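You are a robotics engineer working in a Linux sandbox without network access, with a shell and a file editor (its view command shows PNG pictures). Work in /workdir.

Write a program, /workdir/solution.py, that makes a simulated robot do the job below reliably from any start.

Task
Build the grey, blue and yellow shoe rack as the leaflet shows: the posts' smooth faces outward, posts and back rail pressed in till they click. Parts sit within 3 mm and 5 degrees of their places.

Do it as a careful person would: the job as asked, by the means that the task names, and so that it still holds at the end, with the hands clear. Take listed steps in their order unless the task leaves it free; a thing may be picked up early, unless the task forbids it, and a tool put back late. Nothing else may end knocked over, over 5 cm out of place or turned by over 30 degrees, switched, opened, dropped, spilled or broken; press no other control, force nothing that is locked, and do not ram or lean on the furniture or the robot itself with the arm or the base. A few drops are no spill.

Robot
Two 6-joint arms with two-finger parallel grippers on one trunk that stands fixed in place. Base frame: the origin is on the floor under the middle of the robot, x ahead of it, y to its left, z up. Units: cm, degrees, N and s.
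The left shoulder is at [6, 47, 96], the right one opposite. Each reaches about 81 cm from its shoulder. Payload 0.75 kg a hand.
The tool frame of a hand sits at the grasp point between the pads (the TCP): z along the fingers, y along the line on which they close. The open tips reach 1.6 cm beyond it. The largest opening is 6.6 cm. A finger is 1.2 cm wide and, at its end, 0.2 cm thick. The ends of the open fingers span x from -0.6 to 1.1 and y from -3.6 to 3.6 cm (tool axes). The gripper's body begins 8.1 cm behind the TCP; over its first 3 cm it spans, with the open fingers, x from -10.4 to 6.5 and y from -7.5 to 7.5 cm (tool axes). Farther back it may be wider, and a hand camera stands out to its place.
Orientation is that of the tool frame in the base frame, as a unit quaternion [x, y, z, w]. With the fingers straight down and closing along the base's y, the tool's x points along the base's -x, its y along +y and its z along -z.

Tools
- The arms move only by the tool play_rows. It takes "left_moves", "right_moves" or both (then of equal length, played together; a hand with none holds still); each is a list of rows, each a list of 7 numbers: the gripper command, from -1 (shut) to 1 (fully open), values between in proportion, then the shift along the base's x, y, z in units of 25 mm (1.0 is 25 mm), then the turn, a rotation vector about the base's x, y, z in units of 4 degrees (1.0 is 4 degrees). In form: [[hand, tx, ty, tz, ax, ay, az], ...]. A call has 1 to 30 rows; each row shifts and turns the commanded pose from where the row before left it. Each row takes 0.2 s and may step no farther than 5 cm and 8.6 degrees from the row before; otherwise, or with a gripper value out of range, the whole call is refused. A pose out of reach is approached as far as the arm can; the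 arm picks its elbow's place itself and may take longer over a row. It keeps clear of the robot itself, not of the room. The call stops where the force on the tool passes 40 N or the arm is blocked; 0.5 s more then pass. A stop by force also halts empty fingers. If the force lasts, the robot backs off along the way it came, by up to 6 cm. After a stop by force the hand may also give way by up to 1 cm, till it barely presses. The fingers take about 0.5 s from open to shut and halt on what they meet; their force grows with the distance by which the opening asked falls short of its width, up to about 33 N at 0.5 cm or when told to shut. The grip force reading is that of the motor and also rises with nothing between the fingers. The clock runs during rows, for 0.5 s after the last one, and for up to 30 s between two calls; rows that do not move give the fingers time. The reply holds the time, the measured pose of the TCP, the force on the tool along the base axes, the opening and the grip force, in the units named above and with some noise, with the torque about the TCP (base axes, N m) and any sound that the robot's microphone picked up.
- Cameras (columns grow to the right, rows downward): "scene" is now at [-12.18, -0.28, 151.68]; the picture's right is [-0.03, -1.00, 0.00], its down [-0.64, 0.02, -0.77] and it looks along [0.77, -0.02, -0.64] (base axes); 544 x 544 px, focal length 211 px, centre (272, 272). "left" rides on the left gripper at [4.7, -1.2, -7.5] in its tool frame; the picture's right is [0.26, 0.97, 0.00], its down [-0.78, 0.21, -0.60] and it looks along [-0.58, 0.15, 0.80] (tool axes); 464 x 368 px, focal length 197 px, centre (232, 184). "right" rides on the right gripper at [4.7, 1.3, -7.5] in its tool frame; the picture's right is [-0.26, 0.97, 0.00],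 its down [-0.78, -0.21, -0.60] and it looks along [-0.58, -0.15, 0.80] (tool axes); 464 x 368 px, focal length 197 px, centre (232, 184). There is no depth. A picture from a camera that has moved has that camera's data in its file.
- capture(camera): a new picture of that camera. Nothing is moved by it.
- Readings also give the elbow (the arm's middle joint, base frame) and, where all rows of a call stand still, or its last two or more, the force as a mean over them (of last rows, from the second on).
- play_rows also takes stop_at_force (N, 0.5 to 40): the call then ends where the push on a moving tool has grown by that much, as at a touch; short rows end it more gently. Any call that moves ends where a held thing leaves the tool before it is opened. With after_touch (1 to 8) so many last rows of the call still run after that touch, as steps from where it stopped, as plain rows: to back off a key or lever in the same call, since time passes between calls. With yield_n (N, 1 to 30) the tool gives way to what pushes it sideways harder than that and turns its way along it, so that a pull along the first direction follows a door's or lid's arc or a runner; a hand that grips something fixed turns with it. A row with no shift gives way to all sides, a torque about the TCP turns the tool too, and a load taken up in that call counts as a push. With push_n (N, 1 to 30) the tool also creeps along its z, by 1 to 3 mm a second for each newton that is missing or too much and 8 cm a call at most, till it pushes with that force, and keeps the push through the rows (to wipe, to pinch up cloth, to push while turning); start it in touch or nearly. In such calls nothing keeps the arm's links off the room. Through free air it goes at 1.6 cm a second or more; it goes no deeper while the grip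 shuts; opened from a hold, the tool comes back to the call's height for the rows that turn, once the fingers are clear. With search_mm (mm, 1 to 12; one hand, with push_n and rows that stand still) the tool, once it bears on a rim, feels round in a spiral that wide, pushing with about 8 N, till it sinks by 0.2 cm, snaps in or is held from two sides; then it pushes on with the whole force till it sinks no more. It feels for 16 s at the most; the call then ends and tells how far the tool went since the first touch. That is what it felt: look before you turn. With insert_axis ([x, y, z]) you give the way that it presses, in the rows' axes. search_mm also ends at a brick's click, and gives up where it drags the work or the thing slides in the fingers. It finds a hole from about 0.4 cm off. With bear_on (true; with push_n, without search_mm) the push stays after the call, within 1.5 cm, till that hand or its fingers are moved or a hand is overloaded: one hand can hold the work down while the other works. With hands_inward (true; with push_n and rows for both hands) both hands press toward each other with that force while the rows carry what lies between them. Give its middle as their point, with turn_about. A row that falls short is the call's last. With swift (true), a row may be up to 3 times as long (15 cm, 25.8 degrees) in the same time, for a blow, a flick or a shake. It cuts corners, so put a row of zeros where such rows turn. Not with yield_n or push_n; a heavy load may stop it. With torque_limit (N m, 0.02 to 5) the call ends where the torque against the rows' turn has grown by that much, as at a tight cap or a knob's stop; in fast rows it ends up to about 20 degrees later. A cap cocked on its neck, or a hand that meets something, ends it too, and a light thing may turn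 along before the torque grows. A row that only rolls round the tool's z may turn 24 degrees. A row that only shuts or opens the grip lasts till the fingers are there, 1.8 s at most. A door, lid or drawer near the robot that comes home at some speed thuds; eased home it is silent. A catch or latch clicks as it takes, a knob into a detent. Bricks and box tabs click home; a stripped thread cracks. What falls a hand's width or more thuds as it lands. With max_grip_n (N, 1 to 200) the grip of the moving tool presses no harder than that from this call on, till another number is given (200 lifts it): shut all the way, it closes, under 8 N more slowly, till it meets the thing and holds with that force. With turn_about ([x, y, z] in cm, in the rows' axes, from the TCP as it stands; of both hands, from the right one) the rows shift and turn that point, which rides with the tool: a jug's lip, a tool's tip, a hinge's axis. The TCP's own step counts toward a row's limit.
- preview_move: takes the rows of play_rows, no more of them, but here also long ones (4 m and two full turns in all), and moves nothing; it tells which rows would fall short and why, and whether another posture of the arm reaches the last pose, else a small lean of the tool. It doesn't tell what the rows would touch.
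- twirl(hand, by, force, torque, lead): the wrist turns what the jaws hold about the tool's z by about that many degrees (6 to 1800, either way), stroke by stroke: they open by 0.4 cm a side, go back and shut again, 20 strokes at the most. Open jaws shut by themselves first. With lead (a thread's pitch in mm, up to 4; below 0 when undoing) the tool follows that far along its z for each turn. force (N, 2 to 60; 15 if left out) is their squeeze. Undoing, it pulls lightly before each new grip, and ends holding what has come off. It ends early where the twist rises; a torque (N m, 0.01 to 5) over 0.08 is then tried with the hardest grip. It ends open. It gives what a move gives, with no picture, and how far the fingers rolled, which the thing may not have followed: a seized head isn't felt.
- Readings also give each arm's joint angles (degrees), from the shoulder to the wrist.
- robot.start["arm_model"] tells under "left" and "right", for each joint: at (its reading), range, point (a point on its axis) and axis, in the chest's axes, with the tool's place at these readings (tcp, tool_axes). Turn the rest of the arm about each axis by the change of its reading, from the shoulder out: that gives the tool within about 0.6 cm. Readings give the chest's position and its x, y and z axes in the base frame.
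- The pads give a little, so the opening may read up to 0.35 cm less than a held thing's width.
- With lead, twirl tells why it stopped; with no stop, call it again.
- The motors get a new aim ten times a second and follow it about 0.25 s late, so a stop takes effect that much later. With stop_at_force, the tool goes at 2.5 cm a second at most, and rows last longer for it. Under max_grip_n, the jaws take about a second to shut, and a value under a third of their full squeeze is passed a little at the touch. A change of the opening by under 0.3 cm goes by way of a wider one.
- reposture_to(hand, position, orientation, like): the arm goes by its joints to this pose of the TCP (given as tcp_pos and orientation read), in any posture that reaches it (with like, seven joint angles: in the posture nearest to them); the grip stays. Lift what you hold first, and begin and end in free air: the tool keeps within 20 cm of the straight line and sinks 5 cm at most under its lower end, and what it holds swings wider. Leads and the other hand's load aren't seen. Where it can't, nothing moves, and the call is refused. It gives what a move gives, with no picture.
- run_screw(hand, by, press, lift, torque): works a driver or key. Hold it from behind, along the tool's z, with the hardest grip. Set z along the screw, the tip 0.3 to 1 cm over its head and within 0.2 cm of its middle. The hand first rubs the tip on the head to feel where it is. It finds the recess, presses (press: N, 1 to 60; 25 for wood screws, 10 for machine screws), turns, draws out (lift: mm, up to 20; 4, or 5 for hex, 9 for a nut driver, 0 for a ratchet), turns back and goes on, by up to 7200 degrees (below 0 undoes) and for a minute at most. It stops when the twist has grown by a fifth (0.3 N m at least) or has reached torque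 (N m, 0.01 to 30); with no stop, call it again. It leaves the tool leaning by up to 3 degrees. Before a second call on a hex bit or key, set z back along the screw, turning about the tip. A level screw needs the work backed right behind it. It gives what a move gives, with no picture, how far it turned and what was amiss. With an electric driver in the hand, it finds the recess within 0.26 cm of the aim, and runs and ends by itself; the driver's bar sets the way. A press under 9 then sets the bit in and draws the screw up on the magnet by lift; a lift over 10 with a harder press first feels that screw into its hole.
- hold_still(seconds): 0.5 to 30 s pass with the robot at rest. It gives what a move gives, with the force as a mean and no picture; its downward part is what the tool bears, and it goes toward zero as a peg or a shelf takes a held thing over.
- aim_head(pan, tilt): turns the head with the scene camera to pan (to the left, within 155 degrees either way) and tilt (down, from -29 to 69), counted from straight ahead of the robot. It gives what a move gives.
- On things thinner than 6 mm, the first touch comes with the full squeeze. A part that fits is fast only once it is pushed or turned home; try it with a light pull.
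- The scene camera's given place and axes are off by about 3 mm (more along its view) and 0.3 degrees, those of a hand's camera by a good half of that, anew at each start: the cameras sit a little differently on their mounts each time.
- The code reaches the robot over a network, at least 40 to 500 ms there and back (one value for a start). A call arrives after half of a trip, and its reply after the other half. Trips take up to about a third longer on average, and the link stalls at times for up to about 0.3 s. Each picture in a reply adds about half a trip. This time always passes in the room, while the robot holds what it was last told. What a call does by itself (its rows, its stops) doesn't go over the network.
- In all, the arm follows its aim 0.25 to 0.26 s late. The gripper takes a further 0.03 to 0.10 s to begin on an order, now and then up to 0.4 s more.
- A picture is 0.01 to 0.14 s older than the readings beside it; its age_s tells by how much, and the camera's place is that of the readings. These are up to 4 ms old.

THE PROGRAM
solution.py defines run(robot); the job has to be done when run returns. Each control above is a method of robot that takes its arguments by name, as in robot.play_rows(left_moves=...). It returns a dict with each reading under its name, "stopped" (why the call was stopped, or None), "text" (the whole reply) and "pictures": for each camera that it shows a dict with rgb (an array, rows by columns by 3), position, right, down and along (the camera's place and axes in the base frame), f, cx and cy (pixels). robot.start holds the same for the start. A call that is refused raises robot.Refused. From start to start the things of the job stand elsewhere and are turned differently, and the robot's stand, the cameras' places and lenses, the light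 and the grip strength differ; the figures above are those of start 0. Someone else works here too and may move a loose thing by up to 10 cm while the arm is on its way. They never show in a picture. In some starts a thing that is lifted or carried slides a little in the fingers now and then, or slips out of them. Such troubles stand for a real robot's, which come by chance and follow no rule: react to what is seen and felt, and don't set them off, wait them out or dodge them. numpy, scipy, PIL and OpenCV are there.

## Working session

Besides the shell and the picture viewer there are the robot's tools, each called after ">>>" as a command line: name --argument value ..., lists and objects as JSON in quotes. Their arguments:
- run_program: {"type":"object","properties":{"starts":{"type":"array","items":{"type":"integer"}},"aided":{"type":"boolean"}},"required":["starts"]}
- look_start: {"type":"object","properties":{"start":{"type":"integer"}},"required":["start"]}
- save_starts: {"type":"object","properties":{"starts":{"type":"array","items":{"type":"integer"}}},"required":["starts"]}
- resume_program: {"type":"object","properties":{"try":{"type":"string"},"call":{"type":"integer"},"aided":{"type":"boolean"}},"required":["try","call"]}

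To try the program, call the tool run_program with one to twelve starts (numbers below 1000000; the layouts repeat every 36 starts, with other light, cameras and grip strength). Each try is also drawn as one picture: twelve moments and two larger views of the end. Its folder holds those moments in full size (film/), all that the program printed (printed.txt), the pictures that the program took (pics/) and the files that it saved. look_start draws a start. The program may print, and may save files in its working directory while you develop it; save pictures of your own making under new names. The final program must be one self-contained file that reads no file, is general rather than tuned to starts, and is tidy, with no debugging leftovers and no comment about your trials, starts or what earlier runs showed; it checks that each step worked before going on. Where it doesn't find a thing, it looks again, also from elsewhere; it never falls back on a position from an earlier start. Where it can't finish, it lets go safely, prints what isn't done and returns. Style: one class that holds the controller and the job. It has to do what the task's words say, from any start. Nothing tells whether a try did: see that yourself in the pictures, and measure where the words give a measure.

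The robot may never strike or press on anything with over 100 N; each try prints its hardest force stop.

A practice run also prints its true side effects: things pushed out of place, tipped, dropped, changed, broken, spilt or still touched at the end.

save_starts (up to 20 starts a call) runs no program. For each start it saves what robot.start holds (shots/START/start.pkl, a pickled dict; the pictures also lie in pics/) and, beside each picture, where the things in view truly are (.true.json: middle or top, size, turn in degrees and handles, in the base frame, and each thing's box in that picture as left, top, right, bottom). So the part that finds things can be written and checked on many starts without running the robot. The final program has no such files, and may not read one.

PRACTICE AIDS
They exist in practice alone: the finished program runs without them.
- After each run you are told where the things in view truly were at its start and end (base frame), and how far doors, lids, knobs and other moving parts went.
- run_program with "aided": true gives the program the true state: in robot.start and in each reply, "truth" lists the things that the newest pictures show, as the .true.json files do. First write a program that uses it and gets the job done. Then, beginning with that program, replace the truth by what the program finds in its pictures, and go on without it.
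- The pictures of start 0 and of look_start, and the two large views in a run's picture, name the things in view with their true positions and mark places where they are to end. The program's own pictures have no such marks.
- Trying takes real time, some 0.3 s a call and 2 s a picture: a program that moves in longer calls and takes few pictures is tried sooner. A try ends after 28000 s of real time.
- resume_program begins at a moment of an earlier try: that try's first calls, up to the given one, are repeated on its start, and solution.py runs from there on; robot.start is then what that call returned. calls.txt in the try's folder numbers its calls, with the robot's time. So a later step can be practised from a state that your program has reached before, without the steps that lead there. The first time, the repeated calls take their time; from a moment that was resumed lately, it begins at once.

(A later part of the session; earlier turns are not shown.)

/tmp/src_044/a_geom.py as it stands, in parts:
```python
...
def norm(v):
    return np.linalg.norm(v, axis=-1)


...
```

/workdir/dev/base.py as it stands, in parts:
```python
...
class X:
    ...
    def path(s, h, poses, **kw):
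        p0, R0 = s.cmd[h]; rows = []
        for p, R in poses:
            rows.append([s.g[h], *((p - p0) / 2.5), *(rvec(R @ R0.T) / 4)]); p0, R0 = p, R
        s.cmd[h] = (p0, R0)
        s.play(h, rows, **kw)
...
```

```bash
cd /workdir; ls runs/049_start1061; cat runs/049_start1061/printed.txt | head; cat > /tmp/chk.py <<'E'
import numpy as np
# name, centre, yaw as told at the end of each try
D={1061:"gs 43.1 6.5 75.7 100;gc 34.1 -5.4 83.1 -169;gc 30.8 14.9 83.1 101;gp 46.4 19.4 83.1 100;bs 43.1 6.5 90.5 100;bc 30.7 14.8 97.9 98;bc 34.3 -5.5 97.9 -173;bp 46.4 19.4 97.9 100;bp 50.5 -4.5 97.9 -81;ys 43.1 6.5 105.3 100;yr 32.1 4.7 107.7 100",
1062:"gs 41.4 -8.7 75.7 81;gc 29.1 -17.1 83.1 171;gc 32.5 3.2 83.1 80;gp 48.7 2.3 83.1 81;gp 44.8 -21.6 83.1 -98;bs 41.5 -8.8 90.5 80;bc 29.1 -17.1 97.9 171;bc 32.5 3.2 97.9 80;bp 44.8 -21.6 97.9 -99;bp 48.8 2.3 97.9 81;ys 41.5 -8.8 105.3 80;yr 30.5 -7.0 107.7 80",
1063:"gs 50.5 -3.6 75.7 91;gc 39.9 -14.1 83.1 -179;gc 39.5 6.5 83.1 91;gp 55.7 8.7 83.1 91;gp 56.1 -15.6 83.1 -90;bs 50.5 -3.6 90.5 91;bc 39.9 -14.1 97.9 -179;bc 39.5 6.5 97.9 90;bp 56.1 -15.6 97.9 -88;bp 55.7 8.7 97.9 91;ys 50.5 -3.5 105.3 91;yr 39.3 -3.7 107.7 91",
1064:"gs 45.6 -5.4 75.7 93;gc 35.3 -16.2 83.1 -177;gc 34.2 4.3 83.1 92;gp 50.3 6.9 83.1 93;bs 45.6 -5.5 90.5 93;bc 35.3 -16.3 97.9 -178;bc 34.3 4.2 97.9 93;bp 51.6 -17.3 97.9 -87;bp 50.3 6.9 97.9 93;ys 45.6 -5.5 105.3 93;yr 34.5 -6.1 107.7 93",
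1065:"gs 43.5 -0.2 75.7 90;gc 32.7 -10.4 83.1 -178;gc 32.8 10.1 83.1 90;gp 49.0 12.0 83.1 90;bs 43.5 -0.2 90.5 90;bc 32.7 10.0 97.9 89;bc 32.7 -10.5 97.9 -179;bp 48.9 -12.3 97.9 -90;bp 48.9 11.9 97.9 90;ys 43.5 -0.3 105.3 90;yr 32.4 -0.3 107.7 90",
1066:"gs 46.6 -8.4 75.7 94;gc 36.5 -19.3 83.1 -176;gc 35.2 1.2 83.1 95;gp 51.2 4.1 83.1 94;bs 46.7 -8.4 90.5 94;bc 36.6 -19.4 97.9 -179;bc 35.1 1.1 97.9 91;bp 52.9 -20.1 97.9 -86;bp 51.2 4.1 97.9 94;ys 46.7 -8.4 105.3 94;yr 35.6 -9.1 107.7 94",
1067:"gs 45.6 -8.2 75.7 96;gc 35.9 -19.5 83.1 -174;gc 33.9 1.0 83.1 96;gp 52.2 -19.7 83.1 -85;gp 49.8 4.4 83.1 96;bs 45.7 -8.2 90.5 96;bc 36.0 -19.5 97.9 -175;bc 33.9 1.0 97.9 95;bp 49.8 4.4 97.9 96;bp 52.2 -19.7 97.9 -85;ys 45.7 -8.2 105.3 96;yr 34.6 -9.3 107.7 96",
1068:"gs 45.5 -2.5 75.7 98;gc 36.2 -14.2 83.1 -171;gc 33.3 6.2 83.1 97;gp 49.1 10.3 83.1 98;gp 52.5 -13.7 83.1 -83;bs 45.5 -2.5 90.5 98;bc 36.2 -14.2 97.9 -170;bc 33.3 6.2 97.9 98;bp 52.5 -13.8 97.9 -82;bp 49.1 10.2 97.9 98;ys 45.5 -2.6 105.3 98;yr 34.4 -4.1 107.7 98",
1069:"gs 50.4 -3.8 75.7 91;gc 39.5 6.3 83.1 91;gc 39.8 -14.3 83.1 -178;gp 55.6 8.4 83.1 91;bs 50.4 -3.8 90.5 91;bc 39.6 6.4 97.9 92;bc 39.8 -14.2 97.9 -180;bp 56.0 -15.9 97.9 -89;bp 55.7 8.4 97.9 91;ys 50.5 -3.8 105.3 91;yr 39.4 -3.9 107.7 91",
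1070:"gs 52.7 -2.6 75.7 97;gc 40.7 6.3 83.1 99;gc 43.2 -14.2 83.1 -173;gp 56.5 10.1 83.1 97;bs 52.7 -2.6 90.5 97;bc 43.3 -14.2 97.9 -173;bc 40.7 6.2 97.9 97;bp 59.6 -14.0 97.9 -83;bp 56.5 10.1 97.9 97;ys 52.7 -2.6 105.3 97;yr 41.7 -4.0 107.7 97",
1071:"gs 45.3 -3.4 75.7 87;gc 33.9 -13.0 83.1 178;gc 35.1 7.5 83.1 87;gp 51.3 8.4 83.1 87;gp 50.0 -15.8 83.1 -94;bs 45.3 -3.4 90.5 87;bc 33.9 -13.0 97.9 177;bc 35.1 7.5 97.9 86;bp 50.0 -15.8 97.9 -93;bp 51.4 8.4 97.9 87;ys 45.3 -3.4 105.3 87;yr 34.2 -2.7 107.7 87",
1072:"gs 44.7 -4.3 75.7 83;gc 32.7 -13.2 83.1 173;gc 35.3 7.3 83.1 83;gp 51.5 7.1 83.1 83;gp 48.6 -17.0 83.1 -98;bs 44.7 -4.3 90.5 83;bc 32.7 -13.1 97.9 172;bc 35.2 7.3 97.9 82;bp 48.5 -17.0 97.9 -97;bp 51.5 7.1 97.9 83;ys 44.7 -4.2 105.3 83;yr 33.6 -2.8 107.7 83"}
wrap=lambda a:(a+180)%360-180
for s,t in D.items():
    P=[(w[0],np.array(w[1:4],float),float(w[4])) for w in map(str.split,t.split(';'))]
    c,psi=P[0][1:]; best=None
    for d in np.linspace(-.5,.5,11):   # the turn is told to a whole degree
        a=np.radians(psi+d); R=np.array([[np.cos(a),-np.sin(a),0],[np.sin(a),np.cos(a),0],[0,0,1]]); out=[]
        for n,p,y in P[1:]:
            q=R.T@(p-c); lv={'g':0,'b':14.83,'y':29.66}[n[0]]; sg=np.sign(q[0])
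            want,wy={'s':((0,0,lv),0),'c':((10.28*sg,10.78,lv+7.35),0 if sg>0 else 90),'p':((12.14*sg,-5.51,lv+7.35),0 if sg>0 else 180),'r':((0,11.08,lv+2.35),0)}[n[1]]
            out.append((np.linalg.norm(q-want),abs(wrap(y-psi-wy)),n))
        if best is None or max(out)<max(best): best=out
    print(s,len(P),'parts told; worst %.2f cm (%s), %.0f deg'%(max(best)[0],max(best)[2],max(o[1] for o in best)))
E
python3 /tmp/chk.py
python3 - <<'E'
from PIL import Image
import glob,os
print(os.listdir('/workdir/runs/049_start1061/film'), Image.open('/workdir/runs/049_start1061/film.png').size)
E
```

```text
calls.txt
film
film.png
pics
printed.txt
solution.py
The rack is built.
1061 11 parts told; worst 0.13 cm (gc), 3 deg
1062 12 parts told; worst 0.15 cm (ys), 1 deg
1063 12 parts told; worst 0.15 cm (gp), 1 deg
1064 11 parts told; worst 0.20 cm (gp), 1 deg
1065 11 parts told; worst 0.12 cm (bp), 2 deg
1066 11 parts told; worst 0.12 cm (ys), 3 deg
1067 12 parts told; worst 0.12 cm (ys), 1 deg
1068 12 parts told; worst 0.18 cm (gp), 2 deg
1069 11 parts told; worst 0.15 cm (gp), 1 deg
1070 11 parts told; worst 0.14 cm (gp), 2 deg
1071 12 parts told; worst 0.17 cm (gp), 1 deg
1072 12 parts told; worst 0.18 cm (gp), 1 deg
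['06_511s.png', '05_366s.png', '02_109s.png', '03_169s.png', '00_0s.png', '10_1264s.png', '07_675s.png', '09_1037s.png', '08_840s.png', '11_1476s.png', '01_53s.png', '04_262s.png'] (1280, 1000)
```

View /workdir/runs/049_start1069/film.png

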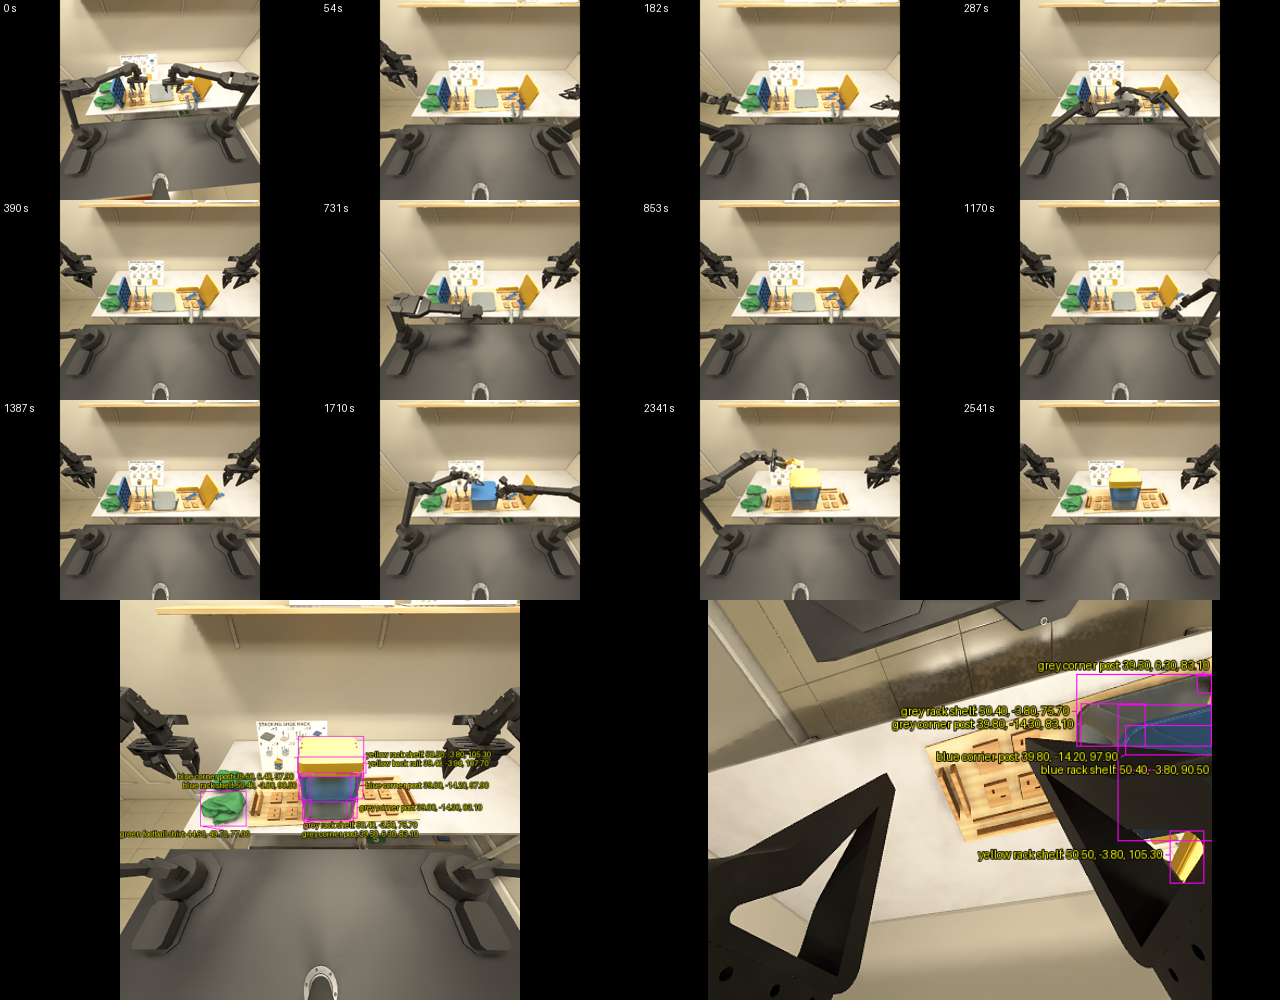

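```bash
cd /workdir && head -5 runs/049_start1061/calls.txt; tail -12 runs/049_start1061/calls.txt | cut -c1-200; ls runs/049_start1061/pics | tail -12; for d in runs/049_*; do echo "$d snap $(grep -c snap $d/calls.txt) thud $(grep -c thud $d/calls.txt) left $(grep -c 'left the tool' $d/calls.txt) blocked $(grep -c blocked $d/calls.txt)"; done; cat dev/pv.py
```

```text
1 1.6 s play_rows
2 3.4 s play_rows
3 5.6 s play_rows
4 9.4 s play_rows
5 10.7 s aim_head
594 1445.0 s play_rows
595 1446.8 s play_rows
596 1451.8 s play_rows
597 1452.1 s capture
598 1458.6 s play_rows
599 1458.9 s capture
600 1463.0 s play_rows
601 1463.2 s capture
602 1466.3 s play_rows
603 1466.6 s capture
604 1470.5 s play_rows
605 1476.3 s play_rows
643_right.json
643_right.png
651_right.json
651_right.png
656_left.json
656_left.png
658_right.json
658_right.png
660_left.json
660_left.png
662_right.json
662_right.png
runs/049_start1061 snap 0 thud 0 left 0 blocked 0
runs/049_start1062 snap 0 thud 0 left 0 blocked 0
runs/049_start1063 snap 0 thud 0 left 0 blocked 0
runs/049_start1064 snap 0 thud 0 left 0 blocked 0
runs/049_start1065 snap 0 thud 0 left 0 blocked 0
runs/049_start1066 snap 0 thud 0 left 0 blocked 0
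runs/049_start1067 snap 0 thud 0 left 0 blocked 0
runs/049_start1068 snap 0 thud 0 left 0 blocked 0
runs/049_start1069 snap 0 thud 0 left 0 blocked 0
runs/049_start1070 snap 0 thud 0 left 0 blocked 0
runs/049_start1071 snap 0 thud 0 left 0 blocked 0
runs/049_start1072 snap 0 thud 0 left 0 blocked 0
# pv.py RUN from to [cols] [step] : montage of a run's own pictures (by picture number)
import sys, glob, os, cv2, numpy as np
run, a, b = sys.argv[1], int(sys.argv[2]), int(sys.argv[3]); cols = int(sys.argv[4]) if len(sys.argv) > 4 else 5; step = int(sys.argv[5]) if len(sys.argv) > 5 else 1
fs = [f for f in sorted(glob.glob('/workdir/runs/%s/pics/*.png' % run)) if a <= int(os.path.basename(f).split('_')[0]) <= b][::step]
W = 1500 // cols; H = W * 368 // 464; ims = []
for f in fs:
    im = cv2.imread(f)
    if 'scene' in f: im = im[90:400, 77:467]
    im = cv2.resize(im, (W, H), interpolation=cv2.INTER_AREA); cv2.putText(im, os.path.basename(f)[:-4], (3, 14), 0, .5, (0, 0, 255), 1); ims.append(im)
ims += [np.zeros_like(ims[0])] * (-len(ims) % cols)
cv2.imwrite('/tmp/m.png', np.vstack([np.hstack(ims[i:i + cols]) for i in range(0, len(ims), cols)])); print(len(fs))
```

```bash
cd /workdir && python3 - <<'E'
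import glob, cv2, numpy as np, os
ims=[]
for s in (1061,1064,1065,1066,1069,1070):
    fs=sorted(glob.glob(f'runs/049_start{s}/pics/*_right.png'),key=lambda f:int(os.path.basename(f).split('_')[0]))[-2:]
    for f in fs:
        im=cv2.imread(f); cv2.putText(im,str(s),(3,18),0,.7,(0,0,255),2); ims.append(cv2.resize(im,(400,317),interpolation=cv2.INTER_AREA))
cv2.imwrite('/tmp/m.png',np.vstack([np.hstack(ims[i:i+4]) for i in range(0,12,4)]))
E
```

```text
(no output)
```

View /tmp/m.png

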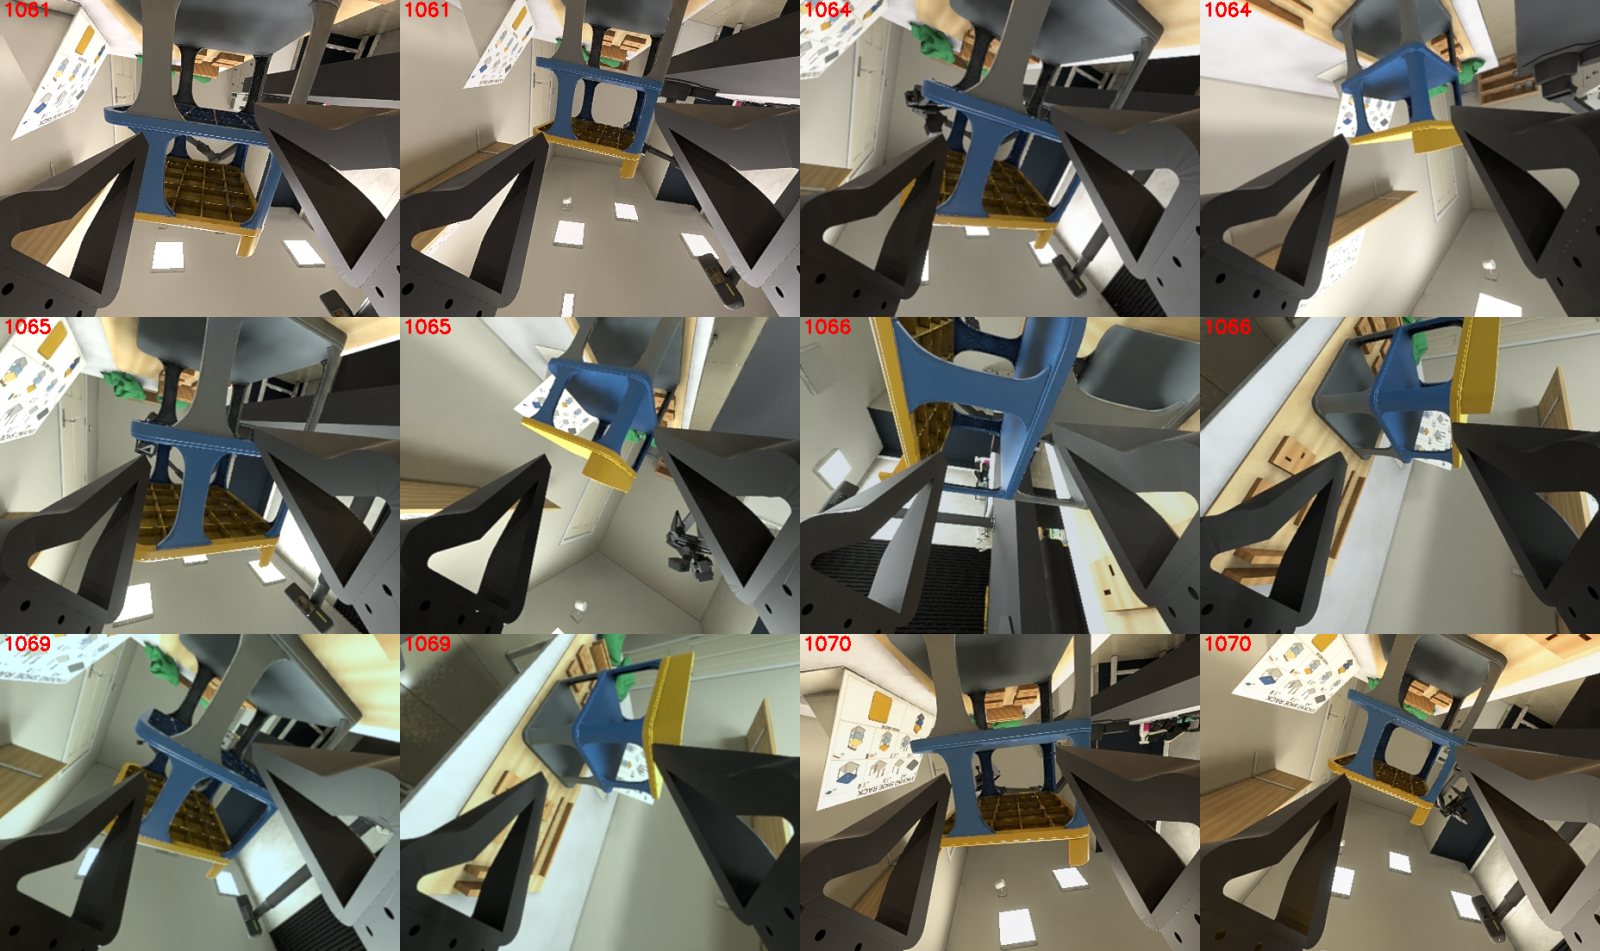

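```bash
cd /workdir && for d in runs/049_*; do echo "$d: $(ls $d/pics | grep 'scene.png' | sed 's/_scene.png//' | sort -n | tr '\n' ' ')"; done; cat dev/tail.py | head -120
```

```text
runs/049_start1061: 000 008 066 083 140 141 575 576 
runs/049_start1062: 000 007 062 081 099 134 135 188 
runs/049_start1063: 000 007 078 094 495 527 592 712 720 730 731 
runs/049_start1064: 000 007 067 110 
runs/049_start1065: 000 007 099 115 
runs/049_start1066: 000 007 446 
runs/049_start1067: 000 007 111 320 
runs/049_start1068: 000 007 061 079 139 
runs/049_start1069: 000 007 104 120 136 159 165 166 265 266 319 320 531 950 
runs/049_start1070: 000 007 069 070 146 161 189 190 251 252 290 291 342 343 421 422 476 996 
runs/049_start1071: 000 007 071 091 108 234 
runs/049_start1072: 000 007 076 092 311 


# ================================================================ development aids
import pickle, time, os, traceback
np.set_printoptions(precision=2, suppress=True, linewidth=170)
cv2.setNumThreads(1)
import sys, types
sys.modules['recmod'] = types.ModuleType('recmod'); sys.modules['recmod'].Rec = Rec; Rec.__module__ = 'recmod'
CENTRE = {'corner post': (-2.0, 0, 6.49), 'rail': (0, -1.85, 1.53), 'side post': (-0.38, 0, 6.49), 'shelf': (0, 0, -0.85)}
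DOWN = np.diag([-1., 1, -1])


class Recorder:
    cap = 950
    def __init__(s, robot):
        s.robot, s.start, s.calls, s.Refused = robot, robot.start, [], robot.Refused
        s.truth = {}; s.alltruth = []; s.note(robot.start)
    def note(s, r):
        if r.get('truth'):
            s.truth = r['truth']
            for t in s.truth:
                if 'centre' in t and not any(t['name'] == u['name'] and norm(np.subtract(t['centre'], u['centre'])) < .3 for u in s.alltruth): s.alltruth.append(t)
    def __getattr__(s, name):
        def call(**k):
            if len(s.calls) >= s.cap: raise KeyError('too many calls')
            r = getattr(s.robot, name)(**k); s.note(r)
            s.calls.append((name, k, {a: ({c: {x: y for x, y in p.items() if x != 'rgb'} for c, p in b.items()} if a == 'pictures' else b) for a, b in r.items()}))
            return r
        return call


def extra(reply):
    return ' | '.join(l for l in reply['text'].split('\n') if not l.startswith(('left_', 'right_', 'chest', 'head pan', 'time_s', 'left joints', 'right joints')))


def draw(v, items, sc=1, gam=0.8):
    im = (255 * (v.rgb[:, :, ::-1] / 255.) ** gam).astype(np.uint8)
    im[v.free < 0.5] //= 2
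    im = cv2.resize(im, None, fx=sc, fy=sc, interpolation=cv2.INTER_CUBIC)
    for body, T, col in items:
        s = outline(v, body, T, 3 / sc); X, uv, n, _ = placed(v, T, s, np.zeros(3))
        p = np.round((uv[s.kind != 1] + 0.5) * sc - 0.5).astype(int); im[p[:, 1], p[:, 0]] = col
    return im


class Dev(ShoeRackJob):
    pics = deep = True
    def __init__(s, robot):
        s.seen = []; s.t0 = time.process_time(); s.view_items = None
        s.states = {}; s.n0 = 0
        if s.resume:
            s.robot, s.rng = Recorder(robot), np.random.default_rng(1); s.n0 = s.resume[1]
            st = pickle.load(open('/workdir/runs/%s/log.pkl' % s.resume[0], 'rb'))['states']; s.load(st[s.n0] if s.n0 in st else st[-s.n0 - 1][2]); s.reply = robot.start
        else: super().__init__(Recorder(robot))
    resume = None
    def state(s):
        keep = {k: v for k, v in vars(s).items() if k not in ('robot', 'rng', 'seen', 't0', 'view_items', 'states', 'n0', 'reply', 'log')}
        heavy = [(n, {k: vars(n).pop(k) for k in ('shape', 'solid', 'picture') if k in vars(n)}) for n in s.nodes]
        out = pickle.dumps(keep)
        for n, h in heavy: vars(n).update(h)
        return out
    def load(s, state):
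        vars(s).update(pickle.loads(state))
        for t in s.things.values():
            t.shape, t.solid = KINDS[t.kind].shape, KINDS[t.kind].solid
            vars(t).setdefault('blame', 0.0); vars(t).setdefault('misses', 0); vars(t).setdefault('suspect', False); vars(t).setdefault('face', 0.0)
        for a in s.arms.values(): vars(a).setdefault('pressed', False)
    def mark(s, *a):
        s.states[s.n()] = s.state(); s.log('MARK', *a)
    def n(s): return len(s.robot.calls) + s.n0
    def sight(s, view, things, *a, **k):
        out = super().sight(view, things, *a, **k)
        arm = view.eye.parent
        s.seen.append(dict(n=s.n(), cam=view.eye.name.split()[0], T=view.T, post=s.pose(view.eye), mount=view.eye.mount, grey=view.eye.grey,
                           arms={h: (a.q, a.side, a.width, a.held and a.held.name) for h, a in s.arms.items()},
                           sights=[dict(name=x.body.name, T=x.T, expected=x.expected, pivot=x.pivot, info=x.info, pull=x.pull, support=x.support, count=x.count, holes=x.holes) for x in out]))
        if s.pics:
            items = [(x.body, x.T, (0, 0, 255) if x.support >= .55 else (255, 0, 255)) for x in out]
            s.view_items = items + (s.view_items[1] if s.view_items and s.view_items[0] is view else []); im = draw(view, s.view_items); s.view_items = (view, s.view_items)
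            os.makedirs('dbg', exist_ok=True); cv2.imwrite('dbg/%03d.jpg' % s.n(), im, [cv2.IMWRITE_JPEG_QUALITY, 92])
        return out
    def log(s, *a):
        with open('notes.txt', 'a') as f: print('[%d]' % s.n(), *a, file=f)
    def look(s, camera, *things):
        if s.deep: s.states[-s.n() - 1] = (camera, [t.name for t in things], s.state())
        out = super().look(camera, *things)
        s.log('look', camera, *['%s n%d s%.2f %sd%s' % (x.body.name, x.count, x.support, ''.join('(%d %.2f) ' % (y.count, y.support) for y in ys), twist_to(x.expected, x.T, x.pivot).round(1).tolist()) for x, *ys in out])
        s.monitor()
        return out
    def monitor(s):
        tr = [t for t in s.robot.truth if 'centre' in t]; b = [t for t in tr if t['name'] == 'rack parts board']
        if not b: return
        off = np.r_[s.board.T[:2, 3] - b[0]['centre'][:2], s.board.T[2, 3] - 74.9]; last = vars(Dev).get('last') or {}; Dev.last = last
        mine = [(th, apply(s.pose(th), CENTRE[th.kind]) - off) for th in s.things.values() if th.kind != 'board']
        for t in tr:
            nm = t['name'].replace('back ', '').replace('rack ', ''); c = [(norm(c - t['centre']), th, c) for th, c in mine if th.name.startswith(nm)]
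            if not c: continue
            e, th, c = min(c, key=lambda x: x[0])
            if abs(e - last.get(th.name, 0)) > 1.2: last[th.name] = e; s.log('TRUTH', th.name, 'known' if th.known else 'lost', s.holder(th), 'off', (t['centre'] - c).round(1), 'tilt', t.get('tilt'))
    def verdict(s):
        tr = {}
        for name, k, r in s.robot.calls[-12:]:
            for t in r.get('truth') or []:
                if 'centre' in t: tr[t['name'], tuple(np.round(np.array(t['centre']) / 4))] = t
        g = [t for t in tr.values() if t['name'] == 'grey rack shelf']
        if not g: return
        B = upright(*g[0]['centre'], g[0]['yaw']) @ frame((0, 0, THICK / 2)); out = {}
        for th in s.things.values():
            if th.fitted and th is not s.base:
                z = {'grey': 0, 'blue': 1, 'yellow': 2}[th.colour] * (POST + THICK)
                site = frame() if th.kind == 'shelf' else min([corner_site(1), corner_site(-1), side_site(1), side_site(-1), frame((0, DEEP, 0))], key=lambda T: norm(T[:3, 3] - th.T[:3, 3]))
                c = apply(B @ frame((0, 0, z)) @ site, CENTRE[th.kind]); ts = [t for t in tr.values() if th.name.startswith(t['name'].replace('back ', '').replace('rack ', '')) and norm(c - t['centre']) < 5]
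                out[th.name] = (norm(c - ts[-1]['centre']), ts[-1].get('tilt'), abs(wrap(ts[-1]['yaw'] - g[0]['yaw'] - yaw_of(site) + 45 * ('corner' in th.name)))) if ts else (9, 9, 9)
        worst = np.max(list(out.values()), 0); s.log('VERDICT', len(out), worst, 'OK' if len(out) == 11 and np.all(worst < (0.4, 3, 4.5)) else 'BAD %s' % out)
    def play(s, moves, **o):
        try: return super().play(moves, **o)
        finally:
            if extra(s.reply) or s.reply['stopped']: s.log('SHORT' if 'out of reach' in s.reply['text'] else 'play', *moves, len(list(moves.values())[0]), o, extra(s.reply).replace('out of reach, approached as far as the arm can', '')[:220])
    def take(s, thing, step):
        g = grips_of(thing.kind); T = s.pose(thing) @ step.tool
```

```bash
cd /workdir && python3 - <<'E'
import glob,re,collections
d=collections.defaultdict(list)
for r in sorted(glob.glob('runs/0[34]*_start*')):
    n,s=re.match(r'runs/(\d+)_start(\d+)',r).groups()
    if int(n)>=36: d[int(s)%36].append(n)
print({k:' '.join(v) for k,v in sorted(d.items())})
E
python3 dev/pv.py 049_start1070 140 480 8 4; cat src/j_find.py | sed -n 1,160p
```

```text
{0: '038 039 045', 1: '039 045', 2: '036 039 040 041 042 044 045', 3: '037 046 047 048', 4: '039 045', 5: '036 039 045', 6: '039 043 044 045', 7: '036 037 046', 8: '037 046', 9: '036 037 046', 10: '037 046', 11: '036', 12: '036 039 045', 13: '037', 14: '038 039 045', 15: '037 046', 16: '037 046', 17: '037 038 049', 18: '039 044 045 049', 19: '036 049', 20: '037 049', 21: '036 039 045 049', 22: '037 049', 23: '037 038 044 049', 24: '038 044 046 049', 25: '036 049', 26: '036 049', 27: '038 044 046 049', 28: '038 049', 29: '036 044 046', 30: '038', 31: '038 044', 32: '036 044', 33: '038 044', 34: '038 044 046', 35: '038 046'}
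33

    # ------------------------------------------------------------ finding loose parts

    def top_shelf(self):
        return max((thing for thing in self.rack() if thing.kind == 'shelf'), key=lambda shelf: self.pose(shelf)[2, 3])

    def evidence(self, view, colour):
        """Per pixel, how much speaks for (to 1) or against (to -1) an unknown part of that colour."""
        kit = np.maximum.reduce([view.colours[name] for name in ('grey', 'blue', 'yellow')])
        value = 1.3 * view.colours[colour] + 0.7 * kit - 1
        (alike, unlike), shelf = np.zeros((2, *value.shape), np.uint8), self.top_shelf()
        for thing in self.things.values():
            if thing.known:
                (alike if thing.colour == colour else unlike)[silhouette(view, thing.shape, self.pose(thing)) > 0] = 1
        value[cv2.dilate(alike, np.ones((5, 5))) > 0] = 0
        # Against its own colour, on the table or on a shelf, a part shows only by its shading.
        shade = cv2.GaussianBlur(view.image[..., 1], (0, 0), 1) + 0.02
        contrast = lambda level: cv2.dilate(ramp(np.abs(shade / level - 1), 0.04, 0.09), np.ones((3, 3)))
        odd = lambda level: 1.6 * contrast(level) * view.colours[colour] - 0.6
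        if colour == 'grey':
            level = cv2.medianBlur((240 * cv2.dilate(shade, np.ones((9, 9)))).astype(np.uint8), 41) / np.float32(240)
            bare = (cv2.dilate(alike, np.ones((5, 5))) == 0) & (cv2.erode(unlike, np.ones((3, 3))) == 0)
            value[bare] = np.minimum(value, odd(np.maximum(level - 0.04, shade)))[bare]
            value = np.minimum(value, 1 - cv2.dilate(view.colours['blue'], np.ones((5, 5))))
        if colour == shelf.colour:
            top = silhouette(view, mesh([block(-11.6, 11.6, -11.8, 11.8, -0.1, 0)]), self.pose(shelf))
            for thing in self.things.values():
                if thing.known and thing.colour == colour and thing is not shelf:
                    top &= 1 - cv2.dilate(silhouette(view, thing.shape, self.pose(thing)), np.ones((5, 5)))
            top = cv2.erode(top, np.ones((3, 3))) * view.free > 0
            if top.any():
                value[top] = odd(np.median(shade[top]))[top]
        return cv2.dilate(value, np.ones((2, 2) if view.eye.parent is None else (3, 3))) * view.free

    def unexplained(self, views, thing, shunned):
        """Lines above the table along which something of a thing's colour lies that isn't known, the surest first."""
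        self.renew(views)
        height = max(17, int(self.pose(self.top_shelf())[2, 3] - TABLE) + 6)
        grid = np.mgrid[-27:42, -84:48, 0:height].transpose(1, 2, 3, 0)
        points, volume = apply(self.board.T, grid.reshape(-1, 3)), np.full(grid.shape[:3], -0.5)
        values = []
        for view in views:
            X = apply(inv(view.T), points)
            uv = pixels(view, X).reshape(len(grid), -1, 2)
            value = lookup(self.evidence(view, thing.colour), uv) * inside(view, uv, 1)
            values.append(value.reshape(-1) * (X[:, 2] > 5))
        some = np.flatnonzero((sum(np.maximum(value, 0) for value in values) > 0.8) & (points[:, 0] > 22))
        if len(some):
            taken = joined([self.keep_out(), *shunned, *self.solids(SIDES).values()])
            some = some[clearance(points[some, None], 0, taken, 1) > -0.4]
        some = some[np.argsort(-sum(value[some] for value in values))[:4000]]
        if not len(some):
            return []
        values = np.array([value[some] * in_sight(view, points[some]) for view, value in zip(views, values)])
        volume.flat[some] = np.maximum((values + np.minimum(values, 0)).sum(0) / (np.abs(values).sum(0) + 1), -0.5)
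        volume, lines = gaussian_filter(volume, 0.5), []
        for slopes in ((0, 12), (30, 50), (72, 85)):
            middle, way, score = best_line(volume, KINDS[thing.kind].length, slopes, self.rng)
            across = unit(np.cross(way, np.cross(EZ + 0.01 * EX, way)))
            lines.append((score, self.board.T @ frame(grid[0, 0, 0] + middle,
                                                      np.column_stack([across, np.cross(way, across), way]))))
        lines.sort(key=lambda line: -line[0])
        self.log('lines', *['%.2f' % line[0] for line in lines])
        return [spine for score, spine in lines if score > max(0.25, 0.7 * lines[0][0])]

    def clearest(self, views, thing, T, count):
        """The views that show most of a thing at a pose."""
        points = apply(T, thing.shape.V[::7])
        merits = [in_sight(view, points, [thing.name]).mean() ** 2 / max(norm(view.T[:3, 3] - points.mean(0)), 22)
                  for view in views]
        return [views[k] for k in np.argsort(merits)[::-1][:count]]

    def turned_fits(self, views, thing, spines, flips=(0, 180), rolls=range(0, 360, 45)):
        """Fits of a long part that lies along the z axis of a spine, flipped and rolled by these angles. Best first."""
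        back, fits = inv(KINDS[thing.kind].spine), []
        views = self.clearest(views, thing, spines[0] @ back, 4)
        along = lambda T, cov: np.kron(np.eye(2), T[:3, :3]) @ cov @ np.kron(np.eye(2), T[:3, :3].T)
        for spine in spines:
            poses = [spine @ frame(rotation=rot((flip, 0, 0)) @ rot((0, 0, roll))) @ back for flip in flips
                     for roll in rolls]
            fits += [self.fit(views[:3], thing, T, along(spine, spread((1.0, 0.7, 1.0), (5, 6, 14)))) for T in poses]
        for count, size in ((8, 0.5), (6, 0.25)):
            fits, cov = sorted(fits, key=lambda fit: -fit.support)[:count], size ** 2 * spread(1, (7, 7, 20))
            fits = [self.fit(views, thing, fit.T, along(fit.T @ inv(back), cov)) for fit in fits]
        for fit in fits:
            ribs, weight = sum(ribs_agree(s.view, thing, s.T) for s in fit.sights) if thing.kind != 'rail' else (0, 0)
            fit.merit = fit.support + 0.1 * ribs / max(weight, 0.3) - 0.5 * (1 - ramp(fit.painted, 0.1, 0.5))
        distinct = []
        for fit in sorted(fits, key=lambda fit: -fit.merit):
            if all(norm(gap(fit.T, better.T)[1]) > 25 for better in distinct):
                distinct.append(fit)
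        return distinct

    def view_near(self, spot, near):
        """A picture of a spot by an empty hand, the nearer one if it can."""
        for hand in sorted(SIDES, key=lambda hand: norm(shoulder(hand) - spot)):
            if not self.arms[hand].held:
                try:
                    if abs(spot[1] - self.arms[other(hand)].T[1, 3]) < 30:
                        self.park(other(hand))
                    return [self.view_of(hand, spot, near)]
                except Trouble:
                    continue
        return []

    def find_shelf(self, shelf, views):
        """Find a loose shelf: near where it was, in its holder, on the posts, or lying or leaning anywhere."""
        spot, patch = self.centre(shelf), lambda view, z: biggest_patch(view, shelf.colour, z, (15, -90), (95, 80))
        for _ in range(3):
            with suppress(Trouble):
                spot = patch(views[-1], TABLE + 6)
            views += self.view_near(spot, 36)
        self.renew(views)
        poses = [self.pose(shelf), self.board.T @ HOLDERS[shelf.name],
                 frame((0, 0, POST + THICK + 1)) @ self.pose(self.top_shelf())]
        for view, tilt in product((views[0], views[-1]), (0, 22, 45, 70)):
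            with suppress(Trouble):
                middle = patch(view, TABLE + 4 + 11 * np.sin(np.radians(tilt)))
                poses += [frame(middle, rot((0, 0, yaw)) @ rot((tilt, 0, 0)))
                          for yaw in (range(0, 360, 30) if tilt else range(0, 90, 15))]
        for size in (2.5, 1.5, 0.6):
            fits = sorted((self.fit(views, shelf, T, spread(size, 4 * size)) for T in poses),
                          key=lambda fit: -fit.support)
            poses = [fit.T for fit in fits[:6]]
        best = self.either_way_up(views, shelf, poses[0])
        self.log('shelf', *['%.2f' % fit.support for fit in (*fits[:3], best)], best.T[:3, 3], tilt_of(best.T), yaw_of(best.T))
        if best.support < 0.55:
            raise Trouble(f'the {shelf.name} is not to be found')
        self.rest(shelf, best.T, spread(0.3, 1.5))
        shelf.face = -1

    def find(self, thing, views):
        """Find a loose post or rail by its colour, and fit it to close pictures. Adds the pictures to the views."""
        last, shunned, tried = self.centre(thing), [], []
        grid = [apply(self.board.T, (x, y, 2)) for x in (-12, 4, 20) for y in (-54, -34, -16, 4, 26)]
        spots = [last, last] + sorted(grid, key=lambda spot: norm(spot - last))
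        while spots and len(tried) < 10:
            spines = self.unexplained(views, thing, shunned) if len(views) > 1 else []
            if not spines:
                self.log('nothing', thing.name)
                views += self.view_near(spots.pop(0), 26)
                continue
            spot = spines[0][:3, 3]
            before = sum(norm(spot - earlier) < 5 for earlier in tried)
            tried.append(spot)
            views += self.view_near(spot, 20) + self.view_near(spot, 20)
            spines = [spine for spine in self.unexplained(views, thing, shunned) if norm(spine[:3, 3] - spot) < 9]
            if not spines:
                self.log('vanished', thing.name, spot)
                continue
            best, *rivals = self.turned_fits(views, thing, spines)
            self.log('found', thing.name, apply(inv(self.board.T), spot), *['%.2f/%.2f/%.1f' % (f.support, f.merit, f.painted) for f in [best, *rivals[:2]]])
            unrivalled = all(best.merit - fit.merit > 0.07 - 0.035 * before for fit in rivals)
            if unrivalled and min(best.support, best.merit) > 0.66 - 0.04 * before:
                self.rest(thing, best.T, spread(0.25, 2.5))
                return
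            if before >= 2:
                shunned.append(boxes((-3, 3, -3, 3, -8, 8), spines[0]))
        raise Trouble(f'the {thing.name} is not to be found')
```

View /tmp/m.png

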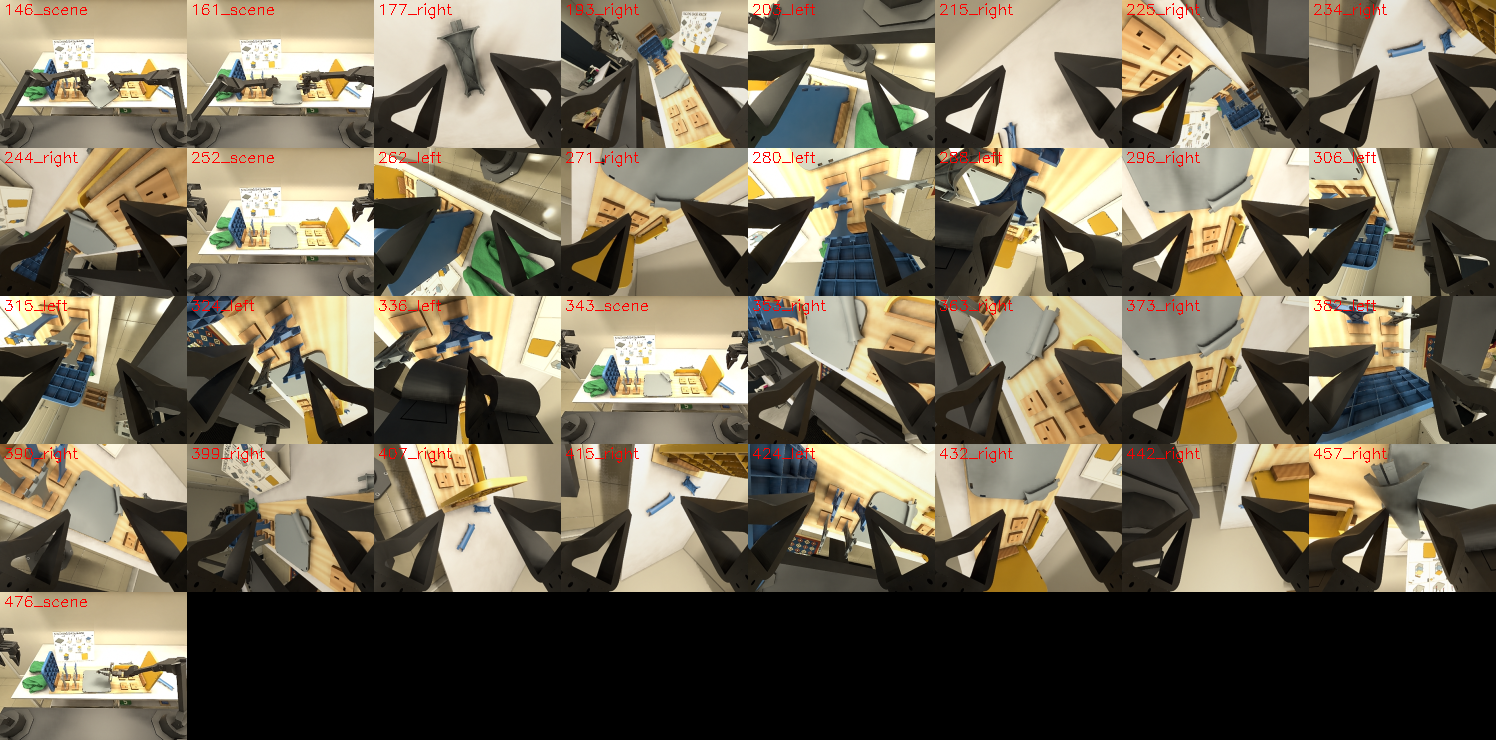

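```bash
cd /workdir && python3 dev/pv.py 049_start1070 176 250 7 1
```

```text
27
```

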